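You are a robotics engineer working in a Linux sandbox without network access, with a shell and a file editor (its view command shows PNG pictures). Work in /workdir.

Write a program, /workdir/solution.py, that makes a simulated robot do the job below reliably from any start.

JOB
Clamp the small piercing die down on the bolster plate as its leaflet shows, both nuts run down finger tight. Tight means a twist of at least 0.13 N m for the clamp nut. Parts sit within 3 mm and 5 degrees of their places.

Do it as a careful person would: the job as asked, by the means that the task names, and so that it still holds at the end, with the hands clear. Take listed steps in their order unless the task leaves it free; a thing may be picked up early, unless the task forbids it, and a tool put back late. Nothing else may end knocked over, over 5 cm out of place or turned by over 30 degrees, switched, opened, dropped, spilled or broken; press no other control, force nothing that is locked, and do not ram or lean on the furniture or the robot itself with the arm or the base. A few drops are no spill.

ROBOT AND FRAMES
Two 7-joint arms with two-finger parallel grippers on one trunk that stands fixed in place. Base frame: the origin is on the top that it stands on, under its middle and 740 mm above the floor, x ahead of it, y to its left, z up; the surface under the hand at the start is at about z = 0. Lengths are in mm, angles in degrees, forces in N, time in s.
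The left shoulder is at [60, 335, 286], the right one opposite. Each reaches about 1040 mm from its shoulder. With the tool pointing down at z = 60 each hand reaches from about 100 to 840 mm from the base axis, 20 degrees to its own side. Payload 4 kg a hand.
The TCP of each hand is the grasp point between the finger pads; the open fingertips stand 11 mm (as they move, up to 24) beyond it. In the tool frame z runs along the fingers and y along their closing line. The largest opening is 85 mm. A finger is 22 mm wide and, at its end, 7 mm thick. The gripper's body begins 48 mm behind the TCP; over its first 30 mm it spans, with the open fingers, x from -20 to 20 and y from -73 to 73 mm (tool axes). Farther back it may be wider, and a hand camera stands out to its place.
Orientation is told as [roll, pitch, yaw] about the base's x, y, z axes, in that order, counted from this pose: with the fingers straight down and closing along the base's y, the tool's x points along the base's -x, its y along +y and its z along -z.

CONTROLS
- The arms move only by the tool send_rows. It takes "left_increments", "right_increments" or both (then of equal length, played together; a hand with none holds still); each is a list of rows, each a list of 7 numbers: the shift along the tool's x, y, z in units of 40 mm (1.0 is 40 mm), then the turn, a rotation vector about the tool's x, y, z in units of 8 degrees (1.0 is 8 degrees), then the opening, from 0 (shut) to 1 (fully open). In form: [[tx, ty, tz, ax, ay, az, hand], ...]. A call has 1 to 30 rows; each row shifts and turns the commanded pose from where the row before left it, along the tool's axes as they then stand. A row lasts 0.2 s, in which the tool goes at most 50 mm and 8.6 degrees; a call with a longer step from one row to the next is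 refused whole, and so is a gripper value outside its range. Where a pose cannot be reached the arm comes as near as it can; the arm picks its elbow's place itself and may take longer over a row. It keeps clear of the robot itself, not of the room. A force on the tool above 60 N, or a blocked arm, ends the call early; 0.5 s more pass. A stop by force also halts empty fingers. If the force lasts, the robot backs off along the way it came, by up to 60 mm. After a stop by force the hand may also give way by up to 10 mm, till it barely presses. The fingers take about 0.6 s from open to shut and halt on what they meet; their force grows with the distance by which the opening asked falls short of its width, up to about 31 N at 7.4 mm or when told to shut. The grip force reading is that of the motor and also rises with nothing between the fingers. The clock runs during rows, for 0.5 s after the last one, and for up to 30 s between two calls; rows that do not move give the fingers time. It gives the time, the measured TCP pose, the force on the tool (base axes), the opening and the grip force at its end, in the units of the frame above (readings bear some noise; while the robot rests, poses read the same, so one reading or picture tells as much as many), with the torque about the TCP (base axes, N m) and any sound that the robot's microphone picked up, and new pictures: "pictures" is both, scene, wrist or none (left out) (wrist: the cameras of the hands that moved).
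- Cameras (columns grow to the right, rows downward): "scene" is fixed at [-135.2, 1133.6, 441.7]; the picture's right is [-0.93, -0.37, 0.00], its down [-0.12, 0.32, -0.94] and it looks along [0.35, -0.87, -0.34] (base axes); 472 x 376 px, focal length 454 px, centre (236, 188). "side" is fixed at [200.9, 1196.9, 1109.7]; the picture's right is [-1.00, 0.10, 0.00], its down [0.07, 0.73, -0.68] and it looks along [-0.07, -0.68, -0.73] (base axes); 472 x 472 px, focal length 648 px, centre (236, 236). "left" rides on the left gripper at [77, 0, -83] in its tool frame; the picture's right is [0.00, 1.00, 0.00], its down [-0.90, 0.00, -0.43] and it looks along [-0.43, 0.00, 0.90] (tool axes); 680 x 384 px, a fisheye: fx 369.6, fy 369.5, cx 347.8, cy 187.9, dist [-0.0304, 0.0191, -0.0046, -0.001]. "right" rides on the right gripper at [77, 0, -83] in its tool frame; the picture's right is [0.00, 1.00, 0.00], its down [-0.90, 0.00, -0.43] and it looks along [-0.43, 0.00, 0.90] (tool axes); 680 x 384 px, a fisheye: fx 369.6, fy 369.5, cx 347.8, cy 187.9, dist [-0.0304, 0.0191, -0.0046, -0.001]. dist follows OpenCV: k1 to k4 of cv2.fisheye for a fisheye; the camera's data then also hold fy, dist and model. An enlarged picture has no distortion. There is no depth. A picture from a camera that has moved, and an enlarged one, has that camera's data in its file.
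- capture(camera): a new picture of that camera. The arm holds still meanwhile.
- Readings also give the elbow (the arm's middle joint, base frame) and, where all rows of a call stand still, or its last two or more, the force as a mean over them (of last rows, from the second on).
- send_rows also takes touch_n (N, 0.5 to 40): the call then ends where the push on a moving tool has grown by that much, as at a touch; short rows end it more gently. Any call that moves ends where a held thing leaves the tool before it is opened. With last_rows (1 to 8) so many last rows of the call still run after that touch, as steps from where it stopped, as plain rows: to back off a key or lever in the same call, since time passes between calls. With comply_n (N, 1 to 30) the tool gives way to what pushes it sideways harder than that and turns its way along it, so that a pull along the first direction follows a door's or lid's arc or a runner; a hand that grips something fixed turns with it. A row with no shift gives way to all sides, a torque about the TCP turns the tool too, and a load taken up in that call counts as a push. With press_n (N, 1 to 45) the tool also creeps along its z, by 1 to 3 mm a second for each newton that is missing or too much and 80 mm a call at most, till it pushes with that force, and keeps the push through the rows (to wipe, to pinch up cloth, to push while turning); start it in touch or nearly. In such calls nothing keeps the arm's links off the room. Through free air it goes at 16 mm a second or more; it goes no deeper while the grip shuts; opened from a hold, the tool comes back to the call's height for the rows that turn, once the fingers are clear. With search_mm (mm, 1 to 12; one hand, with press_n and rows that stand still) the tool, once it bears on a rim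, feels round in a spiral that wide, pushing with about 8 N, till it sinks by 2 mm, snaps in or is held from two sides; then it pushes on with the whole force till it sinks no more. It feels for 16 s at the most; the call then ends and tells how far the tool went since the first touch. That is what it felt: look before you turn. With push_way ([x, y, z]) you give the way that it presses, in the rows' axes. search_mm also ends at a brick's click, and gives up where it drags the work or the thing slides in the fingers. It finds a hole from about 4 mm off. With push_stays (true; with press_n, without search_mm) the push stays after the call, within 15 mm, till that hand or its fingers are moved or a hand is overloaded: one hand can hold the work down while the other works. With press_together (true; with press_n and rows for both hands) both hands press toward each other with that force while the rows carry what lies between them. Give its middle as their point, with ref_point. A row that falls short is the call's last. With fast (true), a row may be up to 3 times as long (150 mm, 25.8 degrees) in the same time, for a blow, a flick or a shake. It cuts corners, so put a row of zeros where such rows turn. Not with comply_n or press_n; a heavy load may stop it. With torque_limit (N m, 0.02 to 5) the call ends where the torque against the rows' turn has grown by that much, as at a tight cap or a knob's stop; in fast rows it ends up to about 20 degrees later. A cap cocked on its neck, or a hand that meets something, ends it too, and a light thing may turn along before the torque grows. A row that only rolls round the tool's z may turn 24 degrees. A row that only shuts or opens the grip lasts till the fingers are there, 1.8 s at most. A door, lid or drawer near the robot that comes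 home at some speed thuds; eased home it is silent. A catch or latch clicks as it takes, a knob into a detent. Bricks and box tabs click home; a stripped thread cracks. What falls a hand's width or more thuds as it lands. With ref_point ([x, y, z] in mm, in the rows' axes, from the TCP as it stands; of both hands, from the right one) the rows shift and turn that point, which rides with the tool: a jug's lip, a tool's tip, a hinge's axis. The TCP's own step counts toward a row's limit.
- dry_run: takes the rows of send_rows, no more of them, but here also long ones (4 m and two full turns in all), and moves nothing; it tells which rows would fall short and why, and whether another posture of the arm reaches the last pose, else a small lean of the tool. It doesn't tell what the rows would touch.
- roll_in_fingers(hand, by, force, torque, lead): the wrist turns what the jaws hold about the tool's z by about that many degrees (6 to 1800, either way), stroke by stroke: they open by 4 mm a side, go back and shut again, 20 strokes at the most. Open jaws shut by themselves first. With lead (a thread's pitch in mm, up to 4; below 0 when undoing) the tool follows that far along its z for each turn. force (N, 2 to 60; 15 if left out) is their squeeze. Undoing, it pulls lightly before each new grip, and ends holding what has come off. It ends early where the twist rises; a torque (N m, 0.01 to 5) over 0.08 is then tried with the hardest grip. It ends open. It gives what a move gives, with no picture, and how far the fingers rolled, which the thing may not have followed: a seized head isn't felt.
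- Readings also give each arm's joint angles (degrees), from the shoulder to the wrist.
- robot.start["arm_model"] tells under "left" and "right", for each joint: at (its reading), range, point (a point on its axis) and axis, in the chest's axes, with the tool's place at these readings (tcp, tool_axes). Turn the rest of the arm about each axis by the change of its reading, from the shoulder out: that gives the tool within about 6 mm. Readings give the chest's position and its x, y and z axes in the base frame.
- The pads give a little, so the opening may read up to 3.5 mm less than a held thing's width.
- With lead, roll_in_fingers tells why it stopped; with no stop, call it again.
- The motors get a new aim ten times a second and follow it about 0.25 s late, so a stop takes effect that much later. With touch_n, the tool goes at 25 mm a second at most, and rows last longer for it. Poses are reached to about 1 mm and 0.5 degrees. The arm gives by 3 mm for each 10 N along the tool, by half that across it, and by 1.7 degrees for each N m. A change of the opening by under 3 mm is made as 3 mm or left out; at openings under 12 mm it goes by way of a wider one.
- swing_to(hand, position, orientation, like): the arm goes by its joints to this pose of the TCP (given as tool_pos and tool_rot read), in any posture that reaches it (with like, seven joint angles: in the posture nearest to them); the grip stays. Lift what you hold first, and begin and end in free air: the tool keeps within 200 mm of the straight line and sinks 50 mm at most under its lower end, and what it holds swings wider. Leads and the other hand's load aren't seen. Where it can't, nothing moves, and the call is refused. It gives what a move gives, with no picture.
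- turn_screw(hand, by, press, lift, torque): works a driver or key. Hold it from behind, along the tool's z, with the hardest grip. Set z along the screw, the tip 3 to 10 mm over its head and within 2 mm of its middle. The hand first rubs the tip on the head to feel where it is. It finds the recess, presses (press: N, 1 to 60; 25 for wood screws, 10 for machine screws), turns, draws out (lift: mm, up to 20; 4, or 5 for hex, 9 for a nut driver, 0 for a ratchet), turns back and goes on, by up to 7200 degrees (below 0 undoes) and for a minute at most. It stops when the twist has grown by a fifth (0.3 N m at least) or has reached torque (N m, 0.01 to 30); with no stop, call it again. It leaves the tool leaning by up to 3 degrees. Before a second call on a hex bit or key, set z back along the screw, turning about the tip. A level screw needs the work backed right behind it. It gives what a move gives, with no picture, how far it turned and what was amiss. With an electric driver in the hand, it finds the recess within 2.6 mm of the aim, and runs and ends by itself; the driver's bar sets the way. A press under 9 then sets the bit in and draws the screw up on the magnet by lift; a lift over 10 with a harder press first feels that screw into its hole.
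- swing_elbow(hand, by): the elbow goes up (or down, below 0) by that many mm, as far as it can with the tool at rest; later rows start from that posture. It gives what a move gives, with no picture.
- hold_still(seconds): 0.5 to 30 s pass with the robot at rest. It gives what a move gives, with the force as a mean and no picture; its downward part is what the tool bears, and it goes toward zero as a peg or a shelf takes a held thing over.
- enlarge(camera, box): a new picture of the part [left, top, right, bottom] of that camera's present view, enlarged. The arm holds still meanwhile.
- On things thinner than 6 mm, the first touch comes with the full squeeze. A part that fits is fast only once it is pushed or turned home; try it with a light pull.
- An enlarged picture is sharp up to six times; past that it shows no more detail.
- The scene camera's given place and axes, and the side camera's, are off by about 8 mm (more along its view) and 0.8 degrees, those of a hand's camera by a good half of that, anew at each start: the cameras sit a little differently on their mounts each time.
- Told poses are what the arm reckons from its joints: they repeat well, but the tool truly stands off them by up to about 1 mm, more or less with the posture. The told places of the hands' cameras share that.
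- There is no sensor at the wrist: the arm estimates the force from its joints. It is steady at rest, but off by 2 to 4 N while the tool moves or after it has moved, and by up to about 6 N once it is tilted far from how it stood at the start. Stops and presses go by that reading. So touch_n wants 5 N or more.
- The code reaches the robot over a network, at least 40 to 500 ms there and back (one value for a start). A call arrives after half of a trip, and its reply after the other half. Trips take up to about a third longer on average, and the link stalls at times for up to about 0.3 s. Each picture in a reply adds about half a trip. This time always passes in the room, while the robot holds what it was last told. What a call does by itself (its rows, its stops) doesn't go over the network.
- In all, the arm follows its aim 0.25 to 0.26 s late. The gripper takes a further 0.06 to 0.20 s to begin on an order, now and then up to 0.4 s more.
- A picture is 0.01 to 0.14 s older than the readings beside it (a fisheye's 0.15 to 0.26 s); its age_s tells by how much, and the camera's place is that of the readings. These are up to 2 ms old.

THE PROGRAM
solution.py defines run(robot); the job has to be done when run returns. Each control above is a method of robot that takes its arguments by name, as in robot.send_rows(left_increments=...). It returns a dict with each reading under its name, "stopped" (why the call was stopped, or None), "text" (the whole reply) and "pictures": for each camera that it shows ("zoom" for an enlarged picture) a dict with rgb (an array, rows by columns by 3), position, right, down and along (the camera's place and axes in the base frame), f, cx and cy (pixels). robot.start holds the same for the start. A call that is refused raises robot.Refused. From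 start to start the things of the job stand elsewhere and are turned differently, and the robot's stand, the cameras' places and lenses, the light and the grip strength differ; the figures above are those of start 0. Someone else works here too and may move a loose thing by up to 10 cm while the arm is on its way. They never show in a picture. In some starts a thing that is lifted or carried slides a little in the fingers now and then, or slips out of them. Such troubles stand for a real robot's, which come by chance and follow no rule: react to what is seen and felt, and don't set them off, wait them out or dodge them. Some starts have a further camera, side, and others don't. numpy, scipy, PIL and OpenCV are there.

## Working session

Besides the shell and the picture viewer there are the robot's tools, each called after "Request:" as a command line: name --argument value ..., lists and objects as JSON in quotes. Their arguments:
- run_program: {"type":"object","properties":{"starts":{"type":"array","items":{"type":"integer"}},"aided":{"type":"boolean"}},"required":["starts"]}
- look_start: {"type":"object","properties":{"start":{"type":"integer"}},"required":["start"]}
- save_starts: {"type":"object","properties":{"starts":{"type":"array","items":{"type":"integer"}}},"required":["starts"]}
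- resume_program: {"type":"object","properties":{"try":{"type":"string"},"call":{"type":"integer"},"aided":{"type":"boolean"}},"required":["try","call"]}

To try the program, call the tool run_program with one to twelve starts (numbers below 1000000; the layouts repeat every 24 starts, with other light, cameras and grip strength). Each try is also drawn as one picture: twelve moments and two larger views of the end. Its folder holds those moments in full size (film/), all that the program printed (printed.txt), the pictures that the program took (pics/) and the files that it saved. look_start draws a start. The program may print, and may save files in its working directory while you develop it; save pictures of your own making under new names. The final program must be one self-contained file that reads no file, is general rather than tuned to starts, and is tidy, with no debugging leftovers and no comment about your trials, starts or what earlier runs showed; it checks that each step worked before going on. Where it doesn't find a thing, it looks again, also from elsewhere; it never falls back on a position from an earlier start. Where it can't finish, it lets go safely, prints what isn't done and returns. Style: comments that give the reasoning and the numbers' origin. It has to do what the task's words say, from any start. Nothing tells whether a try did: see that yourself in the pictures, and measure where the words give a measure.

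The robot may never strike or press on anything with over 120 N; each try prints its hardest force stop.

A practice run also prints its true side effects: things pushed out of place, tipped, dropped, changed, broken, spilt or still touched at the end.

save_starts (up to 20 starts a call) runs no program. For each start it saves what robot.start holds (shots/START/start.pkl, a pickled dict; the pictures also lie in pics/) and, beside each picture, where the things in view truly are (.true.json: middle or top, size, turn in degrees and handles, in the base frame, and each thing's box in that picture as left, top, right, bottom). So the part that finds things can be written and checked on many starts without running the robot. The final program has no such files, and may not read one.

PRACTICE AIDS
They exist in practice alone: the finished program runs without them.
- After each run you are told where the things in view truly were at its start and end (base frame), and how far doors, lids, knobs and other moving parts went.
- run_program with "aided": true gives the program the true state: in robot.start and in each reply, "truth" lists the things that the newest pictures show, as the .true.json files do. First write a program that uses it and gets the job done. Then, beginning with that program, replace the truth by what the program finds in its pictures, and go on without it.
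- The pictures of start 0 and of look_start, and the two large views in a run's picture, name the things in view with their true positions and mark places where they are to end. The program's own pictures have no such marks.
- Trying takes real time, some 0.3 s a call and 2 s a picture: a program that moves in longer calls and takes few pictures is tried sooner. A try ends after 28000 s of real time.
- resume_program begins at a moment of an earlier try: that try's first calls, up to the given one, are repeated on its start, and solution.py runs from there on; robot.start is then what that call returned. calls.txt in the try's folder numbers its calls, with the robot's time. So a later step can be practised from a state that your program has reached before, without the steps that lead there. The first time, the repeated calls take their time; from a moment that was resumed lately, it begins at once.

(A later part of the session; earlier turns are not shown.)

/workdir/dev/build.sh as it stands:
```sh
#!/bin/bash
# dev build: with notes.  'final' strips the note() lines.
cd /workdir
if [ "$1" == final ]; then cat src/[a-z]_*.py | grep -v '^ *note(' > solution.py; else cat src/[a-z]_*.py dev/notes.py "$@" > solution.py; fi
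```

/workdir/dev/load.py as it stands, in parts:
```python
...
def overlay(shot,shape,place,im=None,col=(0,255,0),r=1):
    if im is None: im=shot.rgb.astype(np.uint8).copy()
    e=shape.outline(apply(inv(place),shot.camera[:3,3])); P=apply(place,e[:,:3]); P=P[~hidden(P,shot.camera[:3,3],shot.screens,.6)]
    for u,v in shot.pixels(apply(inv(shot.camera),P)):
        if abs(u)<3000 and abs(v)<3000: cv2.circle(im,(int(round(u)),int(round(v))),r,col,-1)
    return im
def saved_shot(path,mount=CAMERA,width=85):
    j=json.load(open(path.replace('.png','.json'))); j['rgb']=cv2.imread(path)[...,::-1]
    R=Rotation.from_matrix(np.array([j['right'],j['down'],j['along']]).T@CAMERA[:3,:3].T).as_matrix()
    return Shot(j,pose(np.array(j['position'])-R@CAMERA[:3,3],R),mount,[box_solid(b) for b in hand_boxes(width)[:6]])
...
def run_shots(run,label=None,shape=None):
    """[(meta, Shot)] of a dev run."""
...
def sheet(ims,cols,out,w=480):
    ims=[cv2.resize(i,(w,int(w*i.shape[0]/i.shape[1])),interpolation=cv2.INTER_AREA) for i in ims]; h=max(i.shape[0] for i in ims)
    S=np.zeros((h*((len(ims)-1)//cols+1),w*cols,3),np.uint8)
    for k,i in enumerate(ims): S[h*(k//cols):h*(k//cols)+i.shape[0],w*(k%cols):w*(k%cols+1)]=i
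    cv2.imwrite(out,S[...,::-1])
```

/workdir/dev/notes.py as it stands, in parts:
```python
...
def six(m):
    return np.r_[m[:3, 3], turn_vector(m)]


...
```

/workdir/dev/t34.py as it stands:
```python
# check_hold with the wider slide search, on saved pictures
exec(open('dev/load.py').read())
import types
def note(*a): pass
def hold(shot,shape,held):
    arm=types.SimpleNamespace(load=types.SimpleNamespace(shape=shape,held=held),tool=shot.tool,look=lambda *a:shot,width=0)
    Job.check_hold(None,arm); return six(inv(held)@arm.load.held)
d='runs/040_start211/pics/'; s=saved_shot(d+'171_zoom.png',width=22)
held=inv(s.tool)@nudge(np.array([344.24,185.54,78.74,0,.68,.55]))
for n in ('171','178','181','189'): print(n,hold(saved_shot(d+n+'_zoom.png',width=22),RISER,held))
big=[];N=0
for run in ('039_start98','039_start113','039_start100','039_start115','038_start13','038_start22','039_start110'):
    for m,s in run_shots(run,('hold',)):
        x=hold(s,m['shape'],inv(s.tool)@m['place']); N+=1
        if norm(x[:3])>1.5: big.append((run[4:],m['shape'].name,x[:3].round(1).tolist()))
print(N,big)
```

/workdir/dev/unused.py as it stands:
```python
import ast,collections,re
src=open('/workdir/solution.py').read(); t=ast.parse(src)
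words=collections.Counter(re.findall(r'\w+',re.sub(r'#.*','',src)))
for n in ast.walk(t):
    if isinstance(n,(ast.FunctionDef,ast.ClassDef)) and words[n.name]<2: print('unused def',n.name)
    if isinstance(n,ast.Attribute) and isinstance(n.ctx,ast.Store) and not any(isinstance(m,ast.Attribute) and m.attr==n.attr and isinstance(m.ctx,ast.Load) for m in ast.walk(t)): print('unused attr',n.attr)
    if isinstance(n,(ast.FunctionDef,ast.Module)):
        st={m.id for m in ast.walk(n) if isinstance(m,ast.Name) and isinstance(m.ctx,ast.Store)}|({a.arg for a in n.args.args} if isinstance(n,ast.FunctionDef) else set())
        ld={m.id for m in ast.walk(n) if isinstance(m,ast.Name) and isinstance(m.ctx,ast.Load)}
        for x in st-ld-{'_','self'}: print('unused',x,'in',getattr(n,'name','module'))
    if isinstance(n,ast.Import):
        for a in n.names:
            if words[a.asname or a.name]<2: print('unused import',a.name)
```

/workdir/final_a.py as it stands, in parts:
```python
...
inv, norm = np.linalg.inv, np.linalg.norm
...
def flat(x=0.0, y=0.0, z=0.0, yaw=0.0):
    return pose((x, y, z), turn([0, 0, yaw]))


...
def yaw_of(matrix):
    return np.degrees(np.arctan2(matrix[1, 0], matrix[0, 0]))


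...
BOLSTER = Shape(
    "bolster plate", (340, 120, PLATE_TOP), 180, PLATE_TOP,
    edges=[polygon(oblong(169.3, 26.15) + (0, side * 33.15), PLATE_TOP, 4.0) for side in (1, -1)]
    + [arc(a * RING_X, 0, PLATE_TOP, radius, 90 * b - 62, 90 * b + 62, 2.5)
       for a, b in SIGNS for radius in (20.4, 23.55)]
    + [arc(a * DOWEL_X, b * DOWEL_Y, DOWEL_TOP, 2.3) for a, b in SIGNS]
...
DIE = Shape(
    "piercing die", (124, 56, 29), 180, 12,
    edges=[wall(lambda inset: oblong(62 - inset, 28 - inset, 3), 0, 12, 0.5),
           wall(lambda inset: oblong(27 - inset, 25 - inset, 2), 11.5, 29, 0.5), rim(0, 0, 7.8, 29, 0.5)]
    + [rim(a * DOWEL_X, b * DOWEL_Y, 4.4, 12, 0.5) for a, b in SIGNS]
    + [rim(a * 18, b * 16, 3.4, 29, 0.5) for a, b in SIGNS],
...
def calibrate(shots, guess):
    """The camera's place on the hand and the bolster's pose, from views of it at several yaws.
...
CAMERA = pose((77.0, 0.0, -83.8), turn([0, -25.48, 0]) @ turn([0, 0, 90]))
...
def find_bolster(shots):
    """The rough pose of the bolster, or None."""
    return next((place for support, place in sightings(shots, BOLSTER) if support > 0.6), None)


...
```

```bash
cd /workdir && cat > dev/t35.py <<'EOF'
exec(open('dev/t34.py').read().split("d='runs/040")[0])
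def note(*a):
    if a[0]==' in hand': print(a[1])
S=run_shots('038_start22',('hold',)); print(len(S),[m['shape'].name for m,s in S])
for m,s in S:
    if m['shape'] is DIE: print(hold(s,DIE,inv(s.tool)@m['place']))
EOF
python3 dev/t35.py; sed -n '51,56p' runs/038_start22/notes.txt | cut -c1-140
```

```text
2 ['heel block', 'clamp washer']
 put True 3.69 [-0.66 -0.28  3.69  0.04 -0.1   0.08] [-0.8  2.4 -3.5]
 in hand [0.93, 0.88, 0.88, 0.15, 0.2] [-0.04 -0.04 -3.12  0.01  0.1   0.05] 53.9
 set [-0.66 -0.21  0.47  0.05  0.09  0.16]
 plate 0.91 [ 0.01  0.06 -0.46] [-0.04  0.01 -0.41]
 check piercing die 0.93 [0.03 0.7  0.   0.   0.   0.06]
PLAN heel block left transfer 0 0.0 36 0 0 0.0 [439.32 506.27  -0.  ] [345.42 359.81  24.08]
```

```bash
cd /workdir && dev/build.sh final && python3 -m py_compile solution.py && python3 dev/unused.py; grep -c -i -E 'note\(|truth|open\(|pickle|debug' solution.py; awk 'length>118' solution.py | wc -l; diff final_a.py solution.py; cp solution.py final_b.py; md5sum solution.py
```

```text
unused eye in marks
0
0
1551c1551
<         for slide in (0, 3, 6, 9, 12):
---
>         for slide in np.arange(0, max(13, shape.height), 3):       # as far as the pads can keep hold of it
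1718,1719c1718,1720
<         seat, seen = self.bench.bolster.place @ seat, None
<         for _ in range(5):
---
>         seat, seen_by = self.bench.bolster.place @ seat, {}
>         # A close look may change the plan; the arm that takes a thing must be the last to have seen it.
>         for _ in range(6):
1724c1725
<             if seen == (arm, thing):
---
>             if seen_by.get(thing) is arm:
1729c1730
<             seen = arm, thing
---
>             seen_by[thing] = arm
d795423fe3ecf715022615c4843f6e93  solution.py
```

Request:
run_program --starts '[212,213,214,215,216,217,218,219,220,221,222,223]'

```text
start 212: the program ran to its end; ended at 1421 s after 626 calls; force stops 0; side effects: none; picture: runs/041_start212/film.png
truly, at the start (base frame, mm): piercing die middle [270.0, 431.0, 15.0], turned 82.0 degrees; riser block middle [583.0, 472.0, 13.0], turned 180.0 degrees; heel block middle [444.0, 103.0, 19.0], turned 73.0 degrees; hairpin strap middle [163.0, -116.0, 6.0], turned 151.0 degrees; clamp washer middle [440.0, -115.0, 15.0], turned -125.0 degrees; riser block middle [226.0, 311.0, 13.0], turned -177.0 degrees; heel block middle [426.0, 473.0, 19.0], turned 82.0 degrees; hairpin strap middle [544.0, -137.0, 6.0], turned 52.0 degrees; clamp washer middle [409.0, -160.0, 15.0], turned -125.0 degrees; clamp nut middle [193.0, 179.0, 9.0], turned -33.0 degrees; clamp nut middle [153.0, 126.0, 9.0], turned 140.0 degrees; washer rest middle [425.0, -138.0, 6.0], turned -125.0 degrees; clamping leaflet middle [606.0, 205.0, 133.0], turned -85.0 degrees; trial blank middle [331.0, -305.0, 40.0], turned -90.0 degrees; blank stand middle [346.0, -305.0, 20.0], turned -90.0 degrees
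truly, at the end (base frame, mm): piercing die middle [345.0, 170.0, 65.0], turned 90.0 degrees; riser block middle [346.0, 134.0, 37.0], turned 90.0 degrees; heel block middle [347.0, 30.0, 43.0], turned 161.0 degrees; hairpin strap middle [346.0, 273.0, 68.0], turned 90.0 degrees; clamp washer middle [346.0, 88.0, 77.0], turned -30.0 degrees; riser block middle [346.0, 207.0, 37.0], turned -90.0 degrees; heel block middle [346.0, 310.0, 43.0], turned -98.0 degrees; hairpin strap middle [346.0, 68.0, 68.0], turned -90.0 degrees; clamp washer middle [347.0, 252.0, 77.0], turned -36.0 degrees; clamp nut middle [346.0, 252.0, 89.0], turned 104.0 degrees; clamp nut middle [346.0, 88.0, 89.0], turned -79.0 degrees; die insert middle [226.0, -365.0, 7.0], turned -90.0 degrees; trial blank middle [331.0, -305.0, 40.0], turned -90.0 degrees; blank stand middle [346.0, -305.0, 20.0], turned -90.0 degrees; die insert middle [226.0, -285.0, 7.0], turned 90.0 degrees; die insert middle [226.0, -795.0, 7.0], turned 90.0 degrees
The die is clamped: all parts are at their places and both nuts are tight.

start 213: the program ran to its end; ended at 1184 s after 593 calls; force stops 0; side effects: none; picture: runs/041_start213/film.png
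truly, at the start (base frame, mm): piercing die middle [171.0, 438.0, 15.0], turned -20.0 degrees; riser block middle [226.0, 218.0, 13.0], turned -14.0 degrees; heel block middle [410.0, 379.0, 19.0], turned 143.0 degrees; hairpin strap middle [172.0, 91.0, 6.0], turned 113.0 degrees; clamp washer middle [197.0, -46.0, 15.0], turned -89.0 degrees; riser block middle [481.0, 553.0, 13.0], turned 8.0 degrees; heel block middle [536.0, 444.0, 19.0], turned 80.0 degrees; hairpin strap middle [454.0, -103.0, 6.0], turned -157.0 degrees; clamp washer middle [198.0, -100.0, 15.0], turned -89.0 degrees; clamp nut middle [443.0, 257.0, 9.0], turned 70.0 degrees; clamp nut middle [123.0, -82.0, 9.0], turned 51.0 degrees; washer rest middle [197.0, -73.0, 6.0], turned -89.0 degrees; clamping leaflet middle [611.0, 195.0, 133.0], turned -91.0 degrees; trial blank middle [331.0, -305.0, 40.0], turned -90.0 degrees; blank stand middle [346.0, -305.0, 20.0], turned -90.0 degrees; door lever middle [772.0, 862.0, 281.0], turned to -0.0 degrees (shut 0.0, open 40.0)
truly, at the end (base frame, mm): piercing die middle [345.0, 170.0, 65.0], turned -90.0 degrees; riser block middle [346.0, 135.0, 37.0], turned -90.0 degrees; heel block middle [346.0, 310.0, 43.0], turned -37.0 degrees; hairpin strap middle [346.0, 67.0, 68.0], turned -90.0 degrees; clamp washer middle [346.0, 88.0, 77.0], turned 0.0 degrees; riser block middle [346.0, 206.0, 37.0], turned -90.0 degrees; heel block middle [346.0, 30.0, 43.0], turned -129.0 degrees; hairpin strap middle [347.0, 272.0, 68.0], turned 90.0 degrees; clamp washer middle [346.0, 252.0, 77.0], turned 2.0 degrees; clamp nut middle [346.0, 252.0, 89.0], turned 104.0 degrees; clamp nut middle [346.0, 88.0, 89.0], turned 103.0 degrees; die insert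 middle [226.0, -365.0, 7.0], turned -90.0 degrees; trial blank middle [331.0, -305.0, 40.0], turned -90.0 degrees; blank stand middle [346.0, -305.0, 20.0], turned -90.0 degrees; die insert middle [226.0, -285.0, 7.0], turned 90.0 degrees; die insert middle [226.0, -795.0, 7.0], turned 90.0 degrees
truly, parts that move: door lever turns from 0 (shut) to 40 (open) degrees: -0 at the start, -0 to -0 on the way, -0 at the end
The die is clamped: all parts are at their places and both nuts are tight.

start 214: the program ran to its end; ended at 1528 s after 638 calls; force stops 0; side effects: none; picture: runs/041_start214/film.png
truly, at the start (base frame, mm): piercing die middle [182.0, 447.0, 15.0], turned 171.0 degrees; riser block middle [344.0, 542.0, 13.0], turned -49.0 degrees; heel block middle [226.0, 349.0, 19.0], turned 74.0 degrees; hairpin strap middle [110.0, -170.0, 6.0], turned -16.0 degrees; clamp washer middle [202.0, 89.0, 15.0], turned -77.0 degrees; riser block middle [592.0, 529.0, 13.0], turned 93.0 degrees; heel block middle [438.0, 507.0, 19.0], turned -132.0 degrees; hairpin strap middle [379.0, -83.0, 6.0], turned -74.0 degrees; clamp washer middle [214.0, 36.0, 15.0], turned -77.0 degrees; clamp nut middle [449.0, 250.0, 9.0], turned -64.0 degrees; clamp nut middle [502.0, -65.0, 9.0], turned -13.0 degrees; light switch rocker middle [735.0, 500.0, 503.0], turned to 7.0 degrees (shut -7.0, open 7.0); clamping leaflet middle [598.0, 188.0, 133.0], turned -90.0 degrees; washer rest middle [208.0, 63.0, 6.0], turned -77.0 degrees; trial blank middle [331.0, -255.0, 40.0], turned -90.0 degrees; blank stand middle [346.0, -255.0, 20.0], turned -90.0 degrees
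truly, at the end (base frame, mm): piercing die middle [346.0, 220.0, 65.0], turned 90.0 degrees; riser block middle [346.0, 256.0, 37.0], turned 90.0 degrees; heel block middle [346.0, 80.0, 43.0], turned 19.0 degrees; hairpin strap middle [346.0, 118.0, 68.0], turned -89.0 degrees; clamp washer middle [346.0, 138.0, 77.0], turned 75.0 degrees; riser block middle [346.0, 184.0, 37.0], turned -90.0 degrees; heel block middle [346.0, 360.0, 43.0], turned 48.0 degrees; hairpin strap middle [346.0, 322.0, 68.0], turned 90.0 degrees; clamp washer middle [345.0, 302.0, 77.0], turned 133.0 degrees; clamp nut middle [346.0, 302.0, 89.0], turned -14.0 degrees; clamp nut middle [346.0, 138.0, 89.0], turned 45.0 degrees; die insert middle [226.0, -745.0, 7.0], turned 90.0 degrees; die insert middle [226.0, -315.0, 7.0], turned -90.0 degrees; trial blank middle [331.0, -255.0, 40.0], turned -90.0 degrees; stripper bar middle [361.0, -790.0, 5.0], turned 0.0 degrees; die leaflet middle [630.0, -530.0, 133.0], turned -90.0 degrees
truly, parts that move: light switch rocker turns from -7 (shut) to 7 (open) degrees: 7 at the start, 7 to 7 on the way, 7 at the end
The die is clamped: all parts are at their places and both nuts are tight.

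start 215: the program ran to its end; ended at 1770 s after 727 calls; force stops 0; side effects: none; picture: runs/041_start215/film.png
truly, at the start (base frame, mm): piercing die middle [355.0, 569.0, 15.0], turned -176.0 degrees; riser block middle [169.0, 413.0, 13.0], turned -126.0 degrees; heel block middle [299.0, 452.0, 19.0], turned -65.0 degrees; hairpin strap middle [193.0, 163.0, 6.0], turned -40.0 degrees; clamp washer middle [316.0, -16.0, 15.0], turned -80.0 degrees; riser block middle [212.0, 287.0, 13.0], turned -131.0 degrees; heel block middle [504.0, 484.0, 19.0], turned -104.0 degrees; hairpin strap middle [472.0, -94.0, 6.0], turned -140.0 degrees; clamp washer middle [326.0, -70.0, 15.0], turned -80.0 degrees; clamp nut middle [114.0, 24.0, 9.0], turned 48.0 degrees; clamp nut middle [38.0, 88.0, 9.0], turned -119.0 degrees; washer rest middle [321.0, -43.0, 6.0], turned -80.0 degrees; clamping leaflet middle [574.0, 215.0, 133.0], turned -92.0 degrees; light switch rocker middle [735.0, 500.0, 503.0], turned to 7.0 degrees (shut -7.0, open 7.0); trial blank middle [331.0, -255.0, 40.0], turned -90.0 degrees; blank stand middle [346.0, -255.0, 20.0], turned -90.0 degrees
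truly, at the end (base frame, mm): piercing die middle [347.0, 220.0, 65.0], turned 90.0 degrees; riser block middle [346.0, 184.0, 37.0], turned 90.0 degrees; heel block middle [346.0, 79.0, 43.0], turned 55.0 degrees; hairpin strap middle [346.0, 118.0, 68.0], turned -90.0 degrees; clamp washer middle [346.0, 302.0, 77.0], turned 9.0 degrees; riser block middle [346.0, 256.0, 37.0], turned -90.0 degrees; heel block middle [347.0, 360.0, 43.0], turned 76.0 degrees; hairpin strap middle [346.0, 321.0, 68.0], turned 90.0 degrees; clamp washer middle [345.0, 138.0, 77.0], turned 11.0 degrees; clamp nut middle [346.0, 302.0, 89.0], turned 106.0 degrees; clamp nut middle [346.0, 138.0, 89.0], turned -75.0 degrees; die insert middle [226.0, -745.0, 7.0], turned 90.0 degrees; die insert middle [226.0, -315.0, 7.0], turned -90.0 degrees; trial blank middle [331.0, -255.0, 40.0], turned -90.0 degrees; stripper bar middle [361.0, -790.0, 5.0], turned 0.0 degrees; die leaflet middle [630.0, -530.0, 133.0], turned -90.0 degrees
truly, parts that move: light switch rocker turns from -7 (shut) to 7 (open) degrees: 7 at the start, 7 to 7 on the way, 7 at the end
Trying again: the fingers shut to 0 mm at the hairpin strap.
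The die is clamped: all parts are at their places and both nuts are tight.

start 216: the program ran to its end; ended at 112 s after 54 calls; force stops 0; side effects: none; picture: runs/041_start216/film.png
truly, at the start (base frame, mm): piercing die middle [87.0, 561.0, 15.0], turned -152.0 degrees; riser block middle [189.0, 314.0, 13.0], turned 8.0 degrees; heel block middle [359.0, 481.0, 19.0], turned -98.0 degrees; hairpin strap middle [145.0, 46.0, 6.0], turned 27.0 degrees; clamp washer middle [321.0, -31.0, 15.0], turned -85.0 degrees; riser block middle [253.0, 499.0, 13.0], turned 97.0 degrees; heel block middle [389.0, 327.0, 19.0], turned 101.0 degrees; hairpin strap middle [456.0, -64.0, 6.0], turned -84.0 degrees; clamp washer middle [325.0, -85.0, 15.0], turned -85.0 degrees; clamp nut middle [414.0, 34.0, 9.0], turned -34.0 degrees; clamp nut middle [184.0, 220.0, 9.0], turned -13.0 degrees; washer rest middle [323.0, -58.0, 6.0], turned -85.0 degrees; clamping leaflet middle [554.0, 252.0, 133.0], turned -87.0 degrees; trial blank middle [281.0, -255.0, 40.0], turned -90.0 degrees; blank stand middle [296.0, -255.0, 20.0], turned -90.0 degrees; side gauge middle [459.0, -240.0, 4.0], turned 0.0 degrees
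truly, at the end (base frame, mm): piercing die middle [87.0, 561.0, 15.0], turned -152.0 degrees; riser block middle [189.0, 314.0, 13.0], turned 8.0 degrees; heel block middle [359.0, 481.0, 19.0], turned -98.0 degrees; hairpin strap middle [145.0, 46.0, 6.0], turned 27.0 degrees; clamp washer middle [321.0, -31.0, 15.0], turned -85.0 degrees; riser block middle [253.0, 499.0, 13.0], turned 97.0 degrees; heel block middle [389.0, 327.0, 19.0], turned 101.0 degrees; hairpin strap middle [456.0, -64.0, 6.0], turned -84.0 degrees; clamp washer middle [325.0, -85.0, 15.0], turned -85.0 degrees; clamp nut middle [414.0, 34.0, 9.0], turned -34.0 degrees; clamp nut middle [184.0, 220.0, 9.0], turned -13.0 degrees; die leaflet middle [580.0, -530.0, 133.0], turned -90.0 degrees; die insert middle [176.0, -745.0, 7.0], turned 90.0 degrees; trial blank middle [281.0, -255.0, 40.0], turned -90.0 degrees; die insert middle [176.0, -315.0, 7.0], turned -90.0 degrees; stripper bar middle [311.0, -790.0, 5.0], turned 0.0 degrees
Giving up: the left camera's views of the bolster do not agree.
Not done: riser block, riser block, piercing die, heel block, heel block, hairpin strap, hairpin strap, clamp washer, clamp washer, clamp nut, clamp nut.

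start 217: the program ran to its end; ended at 1581 s after 701 calls; force stops 0; side effects: none; picture: runs/041_start217/film.png
truly, at the start (base frame, mm): piercing die middle [301.0, 481.0, 15.0], turned -155.0 degrees; riser block middle [561.0, 433.0, 13.0], turned -116.0 degrees; heel block middle [200.0, 210.0, 19.0], turned -97.0 degrees; hairpin strap middle [170.0, 113.0, 6.0], turned -47.0 degrees; clamp washer middle [305.0, -56.0, 15.0], turned -97.0 degrees; riser block middle [170.0, 373.0, 13.0], turned 5.0 degrees; heel block middle [424.0, 525.0, 19.0], turned 154.0 degrees; hairpin strap middle [395.0, -132.0, 6.0], turned -45.0 degrees; clamp washer middle [298.0, -109.0, 15.0], turned -97.0 degrees; clamp nut middle [250.0, -209.0, 9.0], turned -128.0 degrees; clamp nut middle [175.0, 5.0, 9.0], turned 171.0 degrees; light switch rocker middle [735.0, 450.0, 503.0], turned to 7.0 degrees (shut -7.0, open 7.0); washer rest middle [302.0, -82.0, 6.0], turned -97.0 degrees; clamping leaflet middle [630.0, 140.0, 133.0], turned -91.0 degrees; door lever middle [772.0, 861.0, 281.0], turned to -0.0 degrees (shut 0.0, open 40.0)
truly, at the end (base frame, mm): piercing die middle [346.0, 169.0, 65.0], turned -90.0 degrees; riser block middle [346.0, 206.0, 37.0], turned 90.0 degrees; heel block middle [346.0, 30.0, 43.0], turned -128.0 degrees; hairpin strap middle [347.0, 69.0, 68.0], turned -90.0 degrees; clamp washer middle [346.0, 252.0, 77.0], turned -7.0 degrees; riser block middle [346.0, 134.0, 37.0], turned -90.0 degrees; heel block middle [346.0, 310.0, 43.0], turned -26.0 degrees; hairpin strap middle [346.0, 272.0, 68.0], turned 90.0 degrees; clamp washer middle [346.0, 88.0, 77.0], turned -3.0 degrees; clamp nut middle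 [346.0, 88.0, 89.0], turned -80.0 degrees; clamp nut middle [346.0, 252.0, 89.0], turned -135.0 degrees; die insert middle [226.0, -365.0, 7.0], turned -90.0 degrees; trial blank middle [331.0, -305.0, 40.0], turned -90.0 degrees; die insert middle [226.0, -285.0, 7.0], turned 90.0 degrees; die insert middle [226.0, -795.0, 7.0], turned 90.0 degrees; die leaflet middle [630.0, -580.0, 133.0], turned -90.0 degrees
truly, parts that move: light switch rocker turns from -7 (shut) to 7 (open) degrees: 7 at the start, 7 to 7 on the way, 7 at the end; door lever turns from 0 (shut) to 40 (open) degrees: -0 at the start, -0 to -0 on the way, -0 at the end
Trying again: the piercing die has slipped out of the fingers.
The die is clamped: all parts are at their places and both nuts are tight.

start 218: the program ran to its end; ended at 1358 s after 667 calls; force stops 0; side effects: none; picture: runs/041_start218/film.png
truly, at the start (base frame, mm): piercing die middle [232.0, 516.0, 15.0], turned 102.0 degrees; riser block middle [394.0, 168.0, 13.0], turned -80.0 degrees; heel block middle [44.0, 210.0, 19.0], turned -19.0 degrees; hairpin strap middle [118.0, -51.0, 6.0], turned 99.0 degrees; clamp washer middle [330.0, -52.0, 15.0], turned -117.0 degrees; riser block middle [142.0, 171.0, 13.0], turned -85.0 degrees; heel block middle [583.0, 489.0, 19.0], turned 1.0 degrees; hairpin strap middle [476.0, -129.0, 6.0], turned 170.0 degrees; clamp washer middle [305.0, -100.0, 15.0], turned -117.0 degrees; clamp nut middle [169.0, 78.0, 9.0], turned -69.0 degrees; clamp nut middle [217.0, 198.0, 9.0], turned 132.0 degrees; washer rest middle [317.0, -76.0, 6.0], turned -117.0 degrees; clamping leaflet middle [562.0, 170.0, 133.0], turned -89.0 degrees; light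 switch rocker middle [685.0, 450.0, 503.0], turned to 7.0 degrees (shut -7.0, open 7.0); trial blank middle [281.0, -305.0, 40.0], turned -90.0 degrees; blank stand middle [296.0, -305.0, 20.0], turned -90.0 degrees
truly, at the end (base frame, mm): piercing die middle [296.0, 170.0, 65.0], turned -90.0 degrees; riser block middle [296.0, 134.0, 37.0], turned 90.0 degrees; heel block middle [297.0, 30.0, 43.0], turned 71.0 degrees; hairpin strap middle [297.0, 68.0, 68.0], turned -90.0 degrees; clamp washer middle [296.0, 252.0, 77.0], turned -147.0 degrees; riser block middle [296.0, 206.0, 37.0], turned 91.0 degrees; heel block middle [296.0, 310.0, 43.0], turned -59.0 degrees; hairpin strap middle [296.0, 273.0, 68.0], turned 90.0 degrees; clamp washer middle [296.0, 87.0, 77.0], turned -31.0 degrees; clamp nut middle [296.0, 252.0, 89.0], turned 105.0 degrees; clamp nut middle [296.0, 88.0, 89.0], turned -103.0 degrees; trial blank middle [281.0, -305.0, 40.0], turned -90.0 degrees; die leaflet middle [580.0, -580.0, 133.0], turned -90.0 degrees; blank stand middle [296.0, -305.0, 20.0], turned -90.0 degrees; die insert middle [176.0, -365.0, 7.0], turned -90.0 degrees; stripper bar middle [394.0, -320.0, 5.0], turned 0.0 degrees
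truly, parts that move: light switch rocker turns from -7 (shut) to 7 (open) degrees: 7 at the start, 7 to 7 on the way, 7 at the end
Trying again: the fingers shut to 0 mm at the riser block.
The die is clamped: all parts are at their places and both nuts are tight.

start 219: the program ran to its end; ended at 1351 s after 639 calls; force stops 0; side effects: none; picture: runs/041_start219/film.png
truly, at the start (base frame, mm): piercing die middle [121.0, 133.0, 15.0], turned 0.0 degrees; riser block middle [387.0, 438.0, 13.0], turned -154.0 degrees; heel block middle [190.0, 211.0, 19.0], turned 152.0 degrees; hairpin strap middle [187.0, 0.0, 6.0], turned 90.0 degrees; clamp washer middle [394.0, -41.0, 15.0], turned -95.0 degrees; riser block middle [242.0, 515.0, 13.0], turned 29.0 degrees; heel block middle [317.0, 587.0, 19.0], turned 147.0 degrees; hairpin strap middle [546.0, -54.0, 6.0], turned 120.0 degrees; clamp washer middle [390.0, -95.0, 15.0], turned -95.0 degrees; clamp nut middle [492.0, 44.0, 9.0], turned -82.0 degrees; clamp nut middle [223.0, -184.0, 9.0], turned -147.0 degrees; washer rest middle [392.0, -68.0, 6.0], turned -95.0 degrees; clamping leaflet middle [556.0, 304.0, 133.0], turned -85.0 degrees; trial blank middle [331.0, -305.0, 40.0], turned -90.0 degrees; blank stand middle [346.0, -305.0, 20.0], turned -90.0 degrees; side gauge middle [509.0, -290.0, 4.0], turned 0.0 degrees
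truly, at the end (base frame, mm): piercing die middle [346.0, 170.0, 65.0], turned -90.0 degrees; riser block middle [346.0, 206.0, 37.0], turned 90.0 degrees; heel block middle [346.0, 31.0, 43.0], turned 121.0 degrees; hairpin strap middle [347.0, 272.0, 68.0], turned 90.0 degrees; clamp washer middle [346.0, 88.0, 77.0], turned -5.0 degrees; riser block middle [346.0, 134.0, 37.0], turned 90.0 degrees; heel block middle [346.0, 310.0, 43.0], turned -33.0 degrees; hairpin strap middle [346.0, 69.0, 68.0], turned -90.0 degrees; clamp washer middle [346.0, 253.0, 77.0], turned -12.0 degrees; clamp nut middle [346.0, 88.0, 89.0], turned -18.0 degrees; clamp nut middle [346.0, 252.0, 89.0], turned -79.0 degrees; die insert middle [226.0, -365.0, 7.0], turned -90.0 degrees; trial blank middle [331.0, -305.0, 40.0], turned -90.0 degrees; blank stand middle [346.0, -305.0, 20.0], turned -90.0 degrees; die insert middle [226.0, -285.0, 7.0], turned 90.0 degrees; die insert middle [226.0, -795.0, 7.0], turned 90.0 degrees
Trying again: the hairpin strap has slipped out of the fingers.
The die is clamped: all parts are at their places and both nuts are tight.

start 220: the program ran to its end; ended at 1506 s after 690 calls; force stops 0; side effects: none; picture: runs/041_start220/film.png
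truly, at the start (base frame, mm): piercing die middle [246.0, 548.0, 15.0], turned 19.0 degrees; riser block middle [191.0, 331.0, 13.0], turned -127.0 degrees; heel block middle [358.0, 442.0, 19.0], turned -20.0 degrees; hairpin strap middle [237.0, 120.0, 6.0], turned -68.0 degrees; clamp washer middle [315.0, -55.0, 15.0], turned -57.0 degrees; riser block middle [613.0, 491.0, 13.0], turned -83.0 degrees; heel block middle [431.0, 500.0, 19.0], turned -127.0 degrees; hairpin strap middle [429.0, -102.0, 6.0], turned 104.0 degrees; clamp washer middle [345.0, -100.0, 15.0], turned -57.0 degrees; clamp nut middle [260.0, 23.0, 9.0], turned -9.0 degrees; clamp nut middle [190.0, 215.0, 9.0], turned -123.0 degrees; washer rest middle [330.0, -77.0, 6.0], turned -57.0 degrees; clamping leaflet middle [565.0, 238.0, 133.0], turned -91.0 degrees; trial blank middle [331.0, -255.0, 40.0], turned -90.0 degrees; blank stand middle [346.0, -255.0, 20.0], turned -90.0 degrees; side gauge middle [509.0, -240.0, 4.0], turned 0.0 degrees
truly, at the end (base frame, mm): piercing die middle [346.0, 221.0, 65.0], turned 90.0 degrees; riser block middle [346.0, 257.0, 37.0], turned -90.0 degrees; heel block middle [346.0, 360.0, 43.0], turned 160.0 degrees; hairpin strap middle [346.0, 118.0, 68.0], turned -90.0 degrees; clamp washer middle [346.0, 302.0, 77.0], turned 35.0 degrees; riser block middle [346.0, 184.0, 37.0], turned -90.0 degrees; heel block middle [347.0, 80.0, 43.0], turned 177.0 degrees; hairpin strap middle [345.0, 322.0, 68.0], turned 90.0 degrees; clamp washer middle [347.0, 138.0, 77.0], turned 41.0 degrees; clamp nut middle [346.0, 302.0, 89.0], turned 45.0 degrees; clamp nut middle [346.0, 138.0, 89.0], turned 45.0 degrees; die insert middle [226.0, -745.0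, 7.0], turned 90.0 degrees; die insert middle [226.0, -315.0, 7.0], turned -90.0 degrees; trial blank middle [331.0, -255.0, 40.0], turned -90.0 degrees; stripper bar middle [361.0, -790.0, 5.0], turned 0.0 degrees; die leaflet middle [630.0, -530.0, 133.0], turned -90.0 degrees
Trying again: the heel block has slipped out of the fingers.
The die is clamped: all parts are at their places and both nuts are tight.

start 221: the program ran to its end; ended at 1163 s after 585 calls; force stops 0; side effects: none; picture: runs/041_start221/film.png
truly, at the start (base frame, mm): piercing die middle [239.0, 542.0, 15.0], turned -173.0 degrees; riser block middle [446.0, 352.0, 13.0], turned -42.0 degrees; heel block middle [441.0, 497.0, 19.0], turned 72.0 degrees; hairpin strap middle [185.0, -112.0, 6.0], turned -107.0 degrees; clamp washer middle [358.0, -6.0, 15.0], turned -94.0 degrees; riser block middle [185.0, 394.0, 13.0], turned -164.0 degrees; heel block middle [609.0, 498.0, 19.0], turned 163.0 degrees; hairpin strap middle [196.0, 23.0, 6.0], turned -27.0 degrees; clamp washer middle [354.0, -60.0, 15.0], turned -94.0 degrees; clamp nut middle [452.0, 256.0, 9.0], turned -67.0 degrees; clamp nut middle [167.0, 234.0, 9.0], turned -171.0 degrees; washer rest middle [356.0, -33.0, 6.0], turned -94.0 degrees; clamping leaflet middle [612.0, 101.0, 133.0], turned -94.0 degrees; light switch rocker middle [735.0, 500.0, 503.0], turned to 7.0 degrees (shut -7.0, open 7.0); trial blank middle [331.0, -255.0, 40.0], turned -90.0 degrees; blank stand middle [346.0, -255.0, 20.0], turned -90.0 degrees
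truly, at the end (base frame, mm): piercing die middle [346.0, 220.0, 65.0], turned -90.0 degrees; riser block middle [346.0, 256.0, 37.0], turned 90.0 degrees; heel block middle [346.0, 360.0, 43.0], turned -108.0 degrees; hairpin strap middle [346.0, 118.0, 68.0], turned -90.0 degrees; clamp washer middle [347.0, 137.0, 77.0], turned -3.0 degrees; riser block middle [346.0, 184.0, 37.0], turned 90.0 degrees; heel block middle [346.0, 80.0, 43.0], turned -47.0 degrees; hairpin strap middle [347.0, 322.0, 68.0], turned 90.0 degrees; clamp washer middle [346.0, 301.0, 77.0], turned -5.0 degrees; clamp nut middle [346.0, 302.0, 89.0], turned -17.0 degrees; clamp nut middle [346.0, 138.0, 89.0], turned -134.0 degrees; die insert middle [226.0, -745.0, 7.0], turned 90.0 degrees; die insert middle [226.0, -315.0, 7.0], turned -90.0 degrees; trial blank middle [331.0, -255.0, 40.0], turned -90.0 degrees; stripper bar middle [361.0, -790.0, 5.0], turned 0.0 degrees; die leaflet middle [630.0, -530.0, 133.0], turned -90.0 degrees
truly, parts that move: light switch rocker turns from -7 (shut) to 7 (open) degrees: 7 at the start, 7 to 7 on the way, 7 at the end
The die is clamped: all parts are at their places and both nuts are tight.

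start 222: the program ran to its end; ended at 1515 s after 738 calls; force stops 0; side effects: none; picture: runs/041_start222/film.png
truly, at the start (base frame, mm): piercing die middle [178.0, 421.0, 15.0], turned 134.0 degrees; riser block middle [180.0, 274.0, 13.0], turned 93.0 degrees; heel block middle [544.0, 440.0, 19.0], turned -146.0 degrees; hairpin strap middle [455.0, 64.0, 6.0], turned -90.0 degrees; clamp washer middle [219.0, -27.0, 15.0], turned -54.0 degrees; riser block middle [300.0, 369.0, 13.0], turned -66.0 degrees; heel block middle [309.0, 448.0, 19.0], turned -52.0 degrees; hairpin strap middle [537.0, -119.0, 6.0], turned 94.0 degrees; clamp washer middle [250.0, -71.0, 15.0], turned -54.0 degrees; clamp nut middle [224.0, 114.0, 9.0], turned 134.0 degrees; clamp nut middle [436.0, -131.0, 9.0], turned 147.0 degrees; washer rest middle [234.0, -49.0, 6.0], turned -54.0 degrees; clamping leaflet middle [617.0, 178.0, 133.0], turned -91.0 degrees
truly, at the end (base frame, mm): piercing die middle [346.0, 170.0, 65.0], turned 90.0 degrees; riser block middle [346.0, 206.0, 37.0], turned 90.0 degrees; heel block middle [346.0, 310.0, 43.0], turned 34.0 degrees; hairpin strap middle [346.0, 272.0, 68.0], turned 90.0 degrees; clamp washer middle [346.0, 88.0, 77.0], turned 32.0 degrees; riser block middle [346.0, 134.0, 37.0], turned -90.0 degrees; heel block middle [346.0, 30.0, 43.0], turned 69.0 degrees; hairpin strap middle [347.0, 67.0, 68.0], turned -90.0 degrees; clamp washer middle [346.0, 252.0, 77.0], turned 38.0 degrees; clamp nut middle [224.0, 114.0, 9.0], turned 134.0 degrees; clamp nut middle [346.0, 252.0, 89.0], turned 168.0 degrees; die insert middle [226.0, -365.0, 7.0], turned -90.0 degrees; trial blank middle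 [331.0, -305.0, 40.0], turned -90.0 degrees; blank stand middle [346.0, -305.0, 20.0], turned -90.0 degrees; die insert middle [226.0, -285.0, 7.0], turned 90.0 degrees; die insert middle [226.0, -795.0, 7.0], turned 90.0 degrees
Trying again: the clamp nut is not seen on its stud.
Giving up: a clamp nut is nowhere to be seen.
Not done: clamp nut, clamp nut.

start 223: the program ran to its end; ended at 1519 s after 647 calls; force stops 0; side effects: none; picture: runs/041_start223/film.png
truly, at the start (base frame, mm): piercing die middle [215.0, 454.0, 15.0], turned -20.0 degrees; riser block middle [188.0, 348.0, 13.0], turned -21.0 degrees; heel block middle [422.0, 606.0, 19.0], turned 96.0 degrees; hairpin strap middle [171.0, -9.0, 6.0], turned -147.0 degrees; clamp washer middle [303.0, 4.0, 15.0], turned -82.0 degrees; riser block middle [425.0, 455.0, 13.0], turned 93.0 degrees; heel block middle [358.0, 575.0, 19.0], turned 105.0 degrees; hairpin strap middle [409.0, -67.0, 6.0], turned 2.0 degrees; clamp washer middle [310.0, -50.0, 15.0], turned -82.0 degrees; clamp nut middle [451.0, 153.0, 9.0], turned -129.0 degrees; clamp nut middle [322.0, -121.0, 9.0], turned 34.0 degrees; washer rest middle [307.0, -23.0, 6.0], turned -82.0 degrees; trial blank middle [331.0, -255.0, 40.0], turned -90.0 degrees; blank stand middle [346.0, -255.0, 20.0], turned -90.0 degrees
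truly, at the end (base frame, mm): piercing die middle [346.0, 220.0, 65.0], turned -90.0 degrees; riser block middle [346.0, 184.0, 37.0], turned -90.0 degrees; heel block middle [346.0, 80.0, 43.0], turned -113.0 degrees; hairpin strap middle [346.0, 322.0, 68.0], turned 90.0 degrees; clamp washer middle [346.0, 302.0, 77.0], turned 6.0 degrees; riser block middle [346.0, 256.0, 37.0], turned -90.0 degrees; heel block middle [346.0, 360.0, 43.0], turned -74.0 degrees; hairpin strap middle [347.0, 118.0, 68.0], turned -90.0 degrees; clamp washer middle [346.0, 137.0, 77.0], turned 7.0 degrees; clamp nut middle [346.0, 302.0, 89.0], turned -75.0 degrees; clamp nut middle [346.0, 138.0, 89.0], turned 117.0 degrees; die insert middle [226.0, -745.0, 7.0], turned 90.0 degrees; die insert middle [226.0, -315.0, 7.0], turned -90.0 degrees; trial blank middle [331.0, -255.0, 40.0], turned -90.0 degrees; stripper bar middle [361.0, -790.0, 5.0], turned 0.0 degrees; die leaflet middle [630.0, -530.0, 133.0], turned -90.0 degrees
Trying again: the fingers shut to 0 mm at the riser block.
The die is clamped: all parts are at their places and both nuts are tight.
```

```bash
cd /workdir; cat > dev/t36.py <<'EOF'
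exec(open('dev/load.py').read())
F=sorted(glob.glob('runs/041_start216/pics/*zoom.png')); S=[saved_shot(f) for f in F]; print(len(S))
g=find_bolster(S[:3]); print('guess',six(g))
for k in (3,7):
    for guess in (g,flat(296,220,0,yaw_of(g))):
        m,p,sh=calibrate(S[k:k+4],guess); print(k,round(sh,2),six(inv(CAMERA)@m),six(p))
m,p,sh=calibrate(S[3:7],flat(296,220,0,90))
ims=[]
for s in S[3:7]:
    s.mount=m; ims.append(overlay(s,BOLSTER,p))
sheet(ims,2,'/tmp/c.png',620)
EOF
python3 dev/t36.py
```

```text
11
guess [298.3  227.21   0.     0.     0.    90.95]
3 0.3 [ 1.4  -2.22  3.83  0.14 -0.09 -0.06] [295.17 218.94   0.02   0.03  -0.09  90.35]
3 0.31 [ 1.41 -0.78  3.73  0.44 -0.11  0.11] [294.99 218.86   0.02   0.01  -0.08  90.18]
7 0.3 [-0.25 -3.36  3.23 -0.06  0.22 -0.36] [295.07 219.47   0.02   0.    -0.02  90.69]
7 0.3 [-0.63 -3.4   3.16 -0.07  0.3  -0.31] [295.08 219.6    0.02  -0.01  -0.    90.65]
```

View /tmp/c.png

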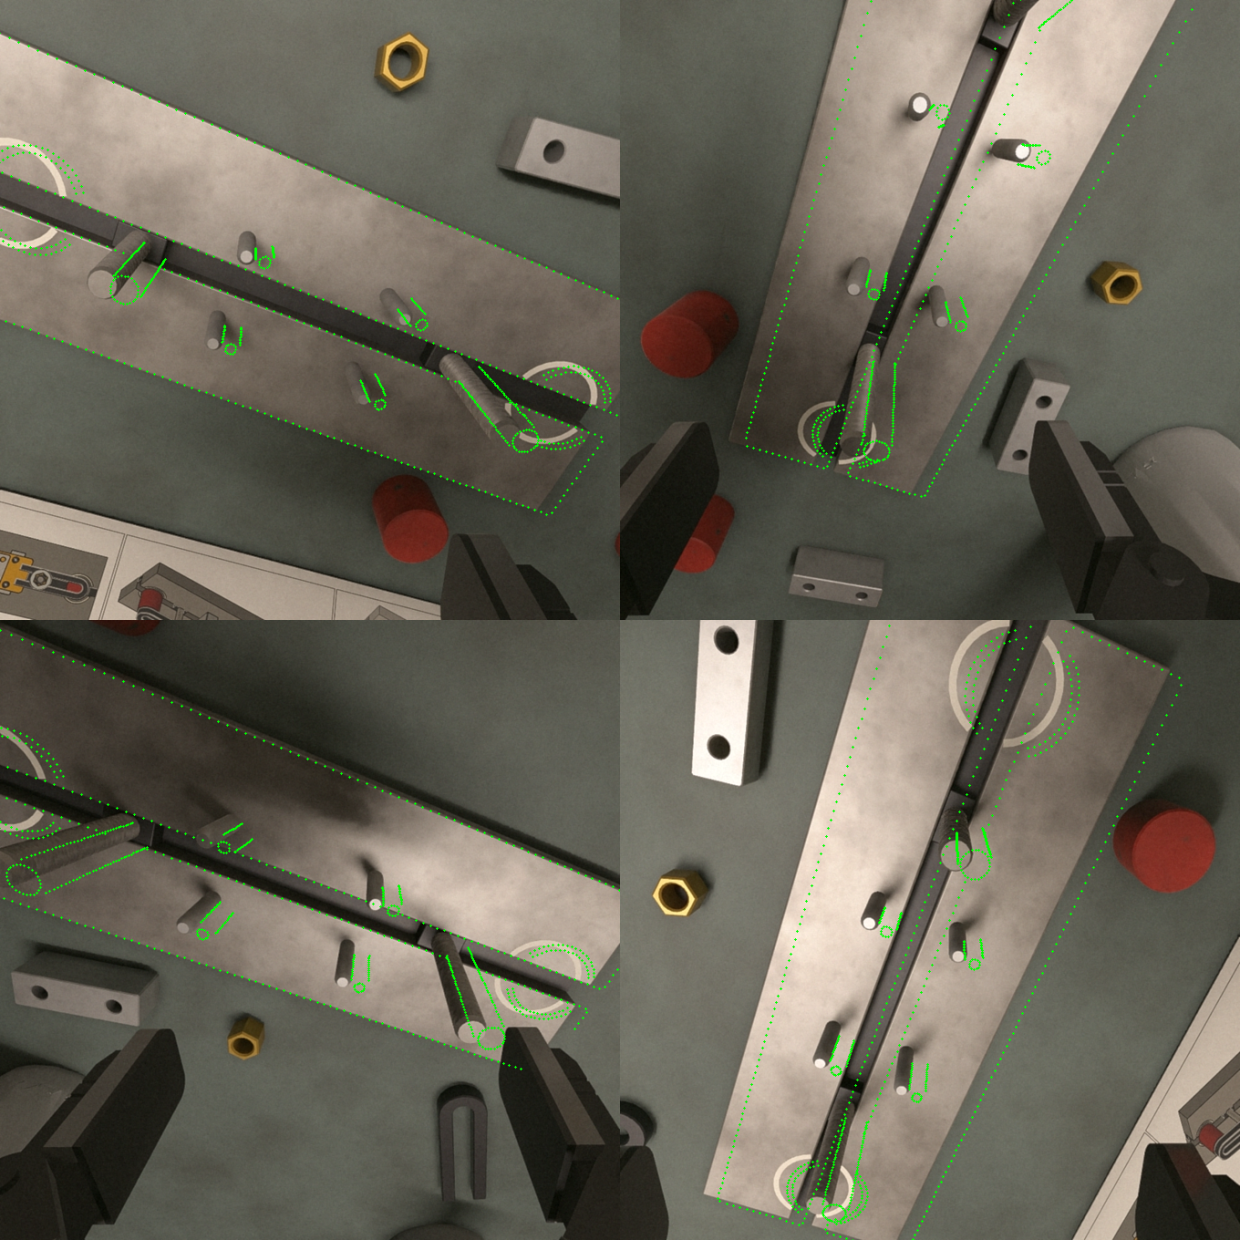

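```bash
cd /workdir && grep -n roll runs/041_start222/calls.txt | tr '\n' ';'; echo; python3 - <<'EOF'
exec(open('dev/load.py').read())
n=[int(l.split()[0]) for l in open('runs/041_start222/calls.txt') if 'roll' in l]
F=[f for f in sorted(glob.glob('runs/041_start222/pics/*zoom.png')) if int(f.split('/')[-1][:3])>n[0]-14][:12]
ims=[]
for f in F:
    im=cv2.imread(f)[...,::-1].copy(); im=cv2.resize(im,(400,int(400*im.shape[0]/im.shape[1])))[:400]
    im=np.clip(255*(im/255.)**0.8,0,255).astype(np.uint8); cv2.putText(im,f.split('/')[-1][:3],(5,20),0,.7,(255,255,0),2); ims.append(im)
sheet(ims,4,'/tmp/r.png',360)
EOF
```

```text
496:496 867.0 s roll_in_fingers;503:503 935.8 s roll_in_fingers;510:510 1013.1 s roll_in_fingers;517:517 1041.2 s roll_in_fingers;519:519 1078.6 s roll_in_fingers;527:527 1117.7 s roll_in_fingers;529:529 1130.9 s roll_in_fingers;
```

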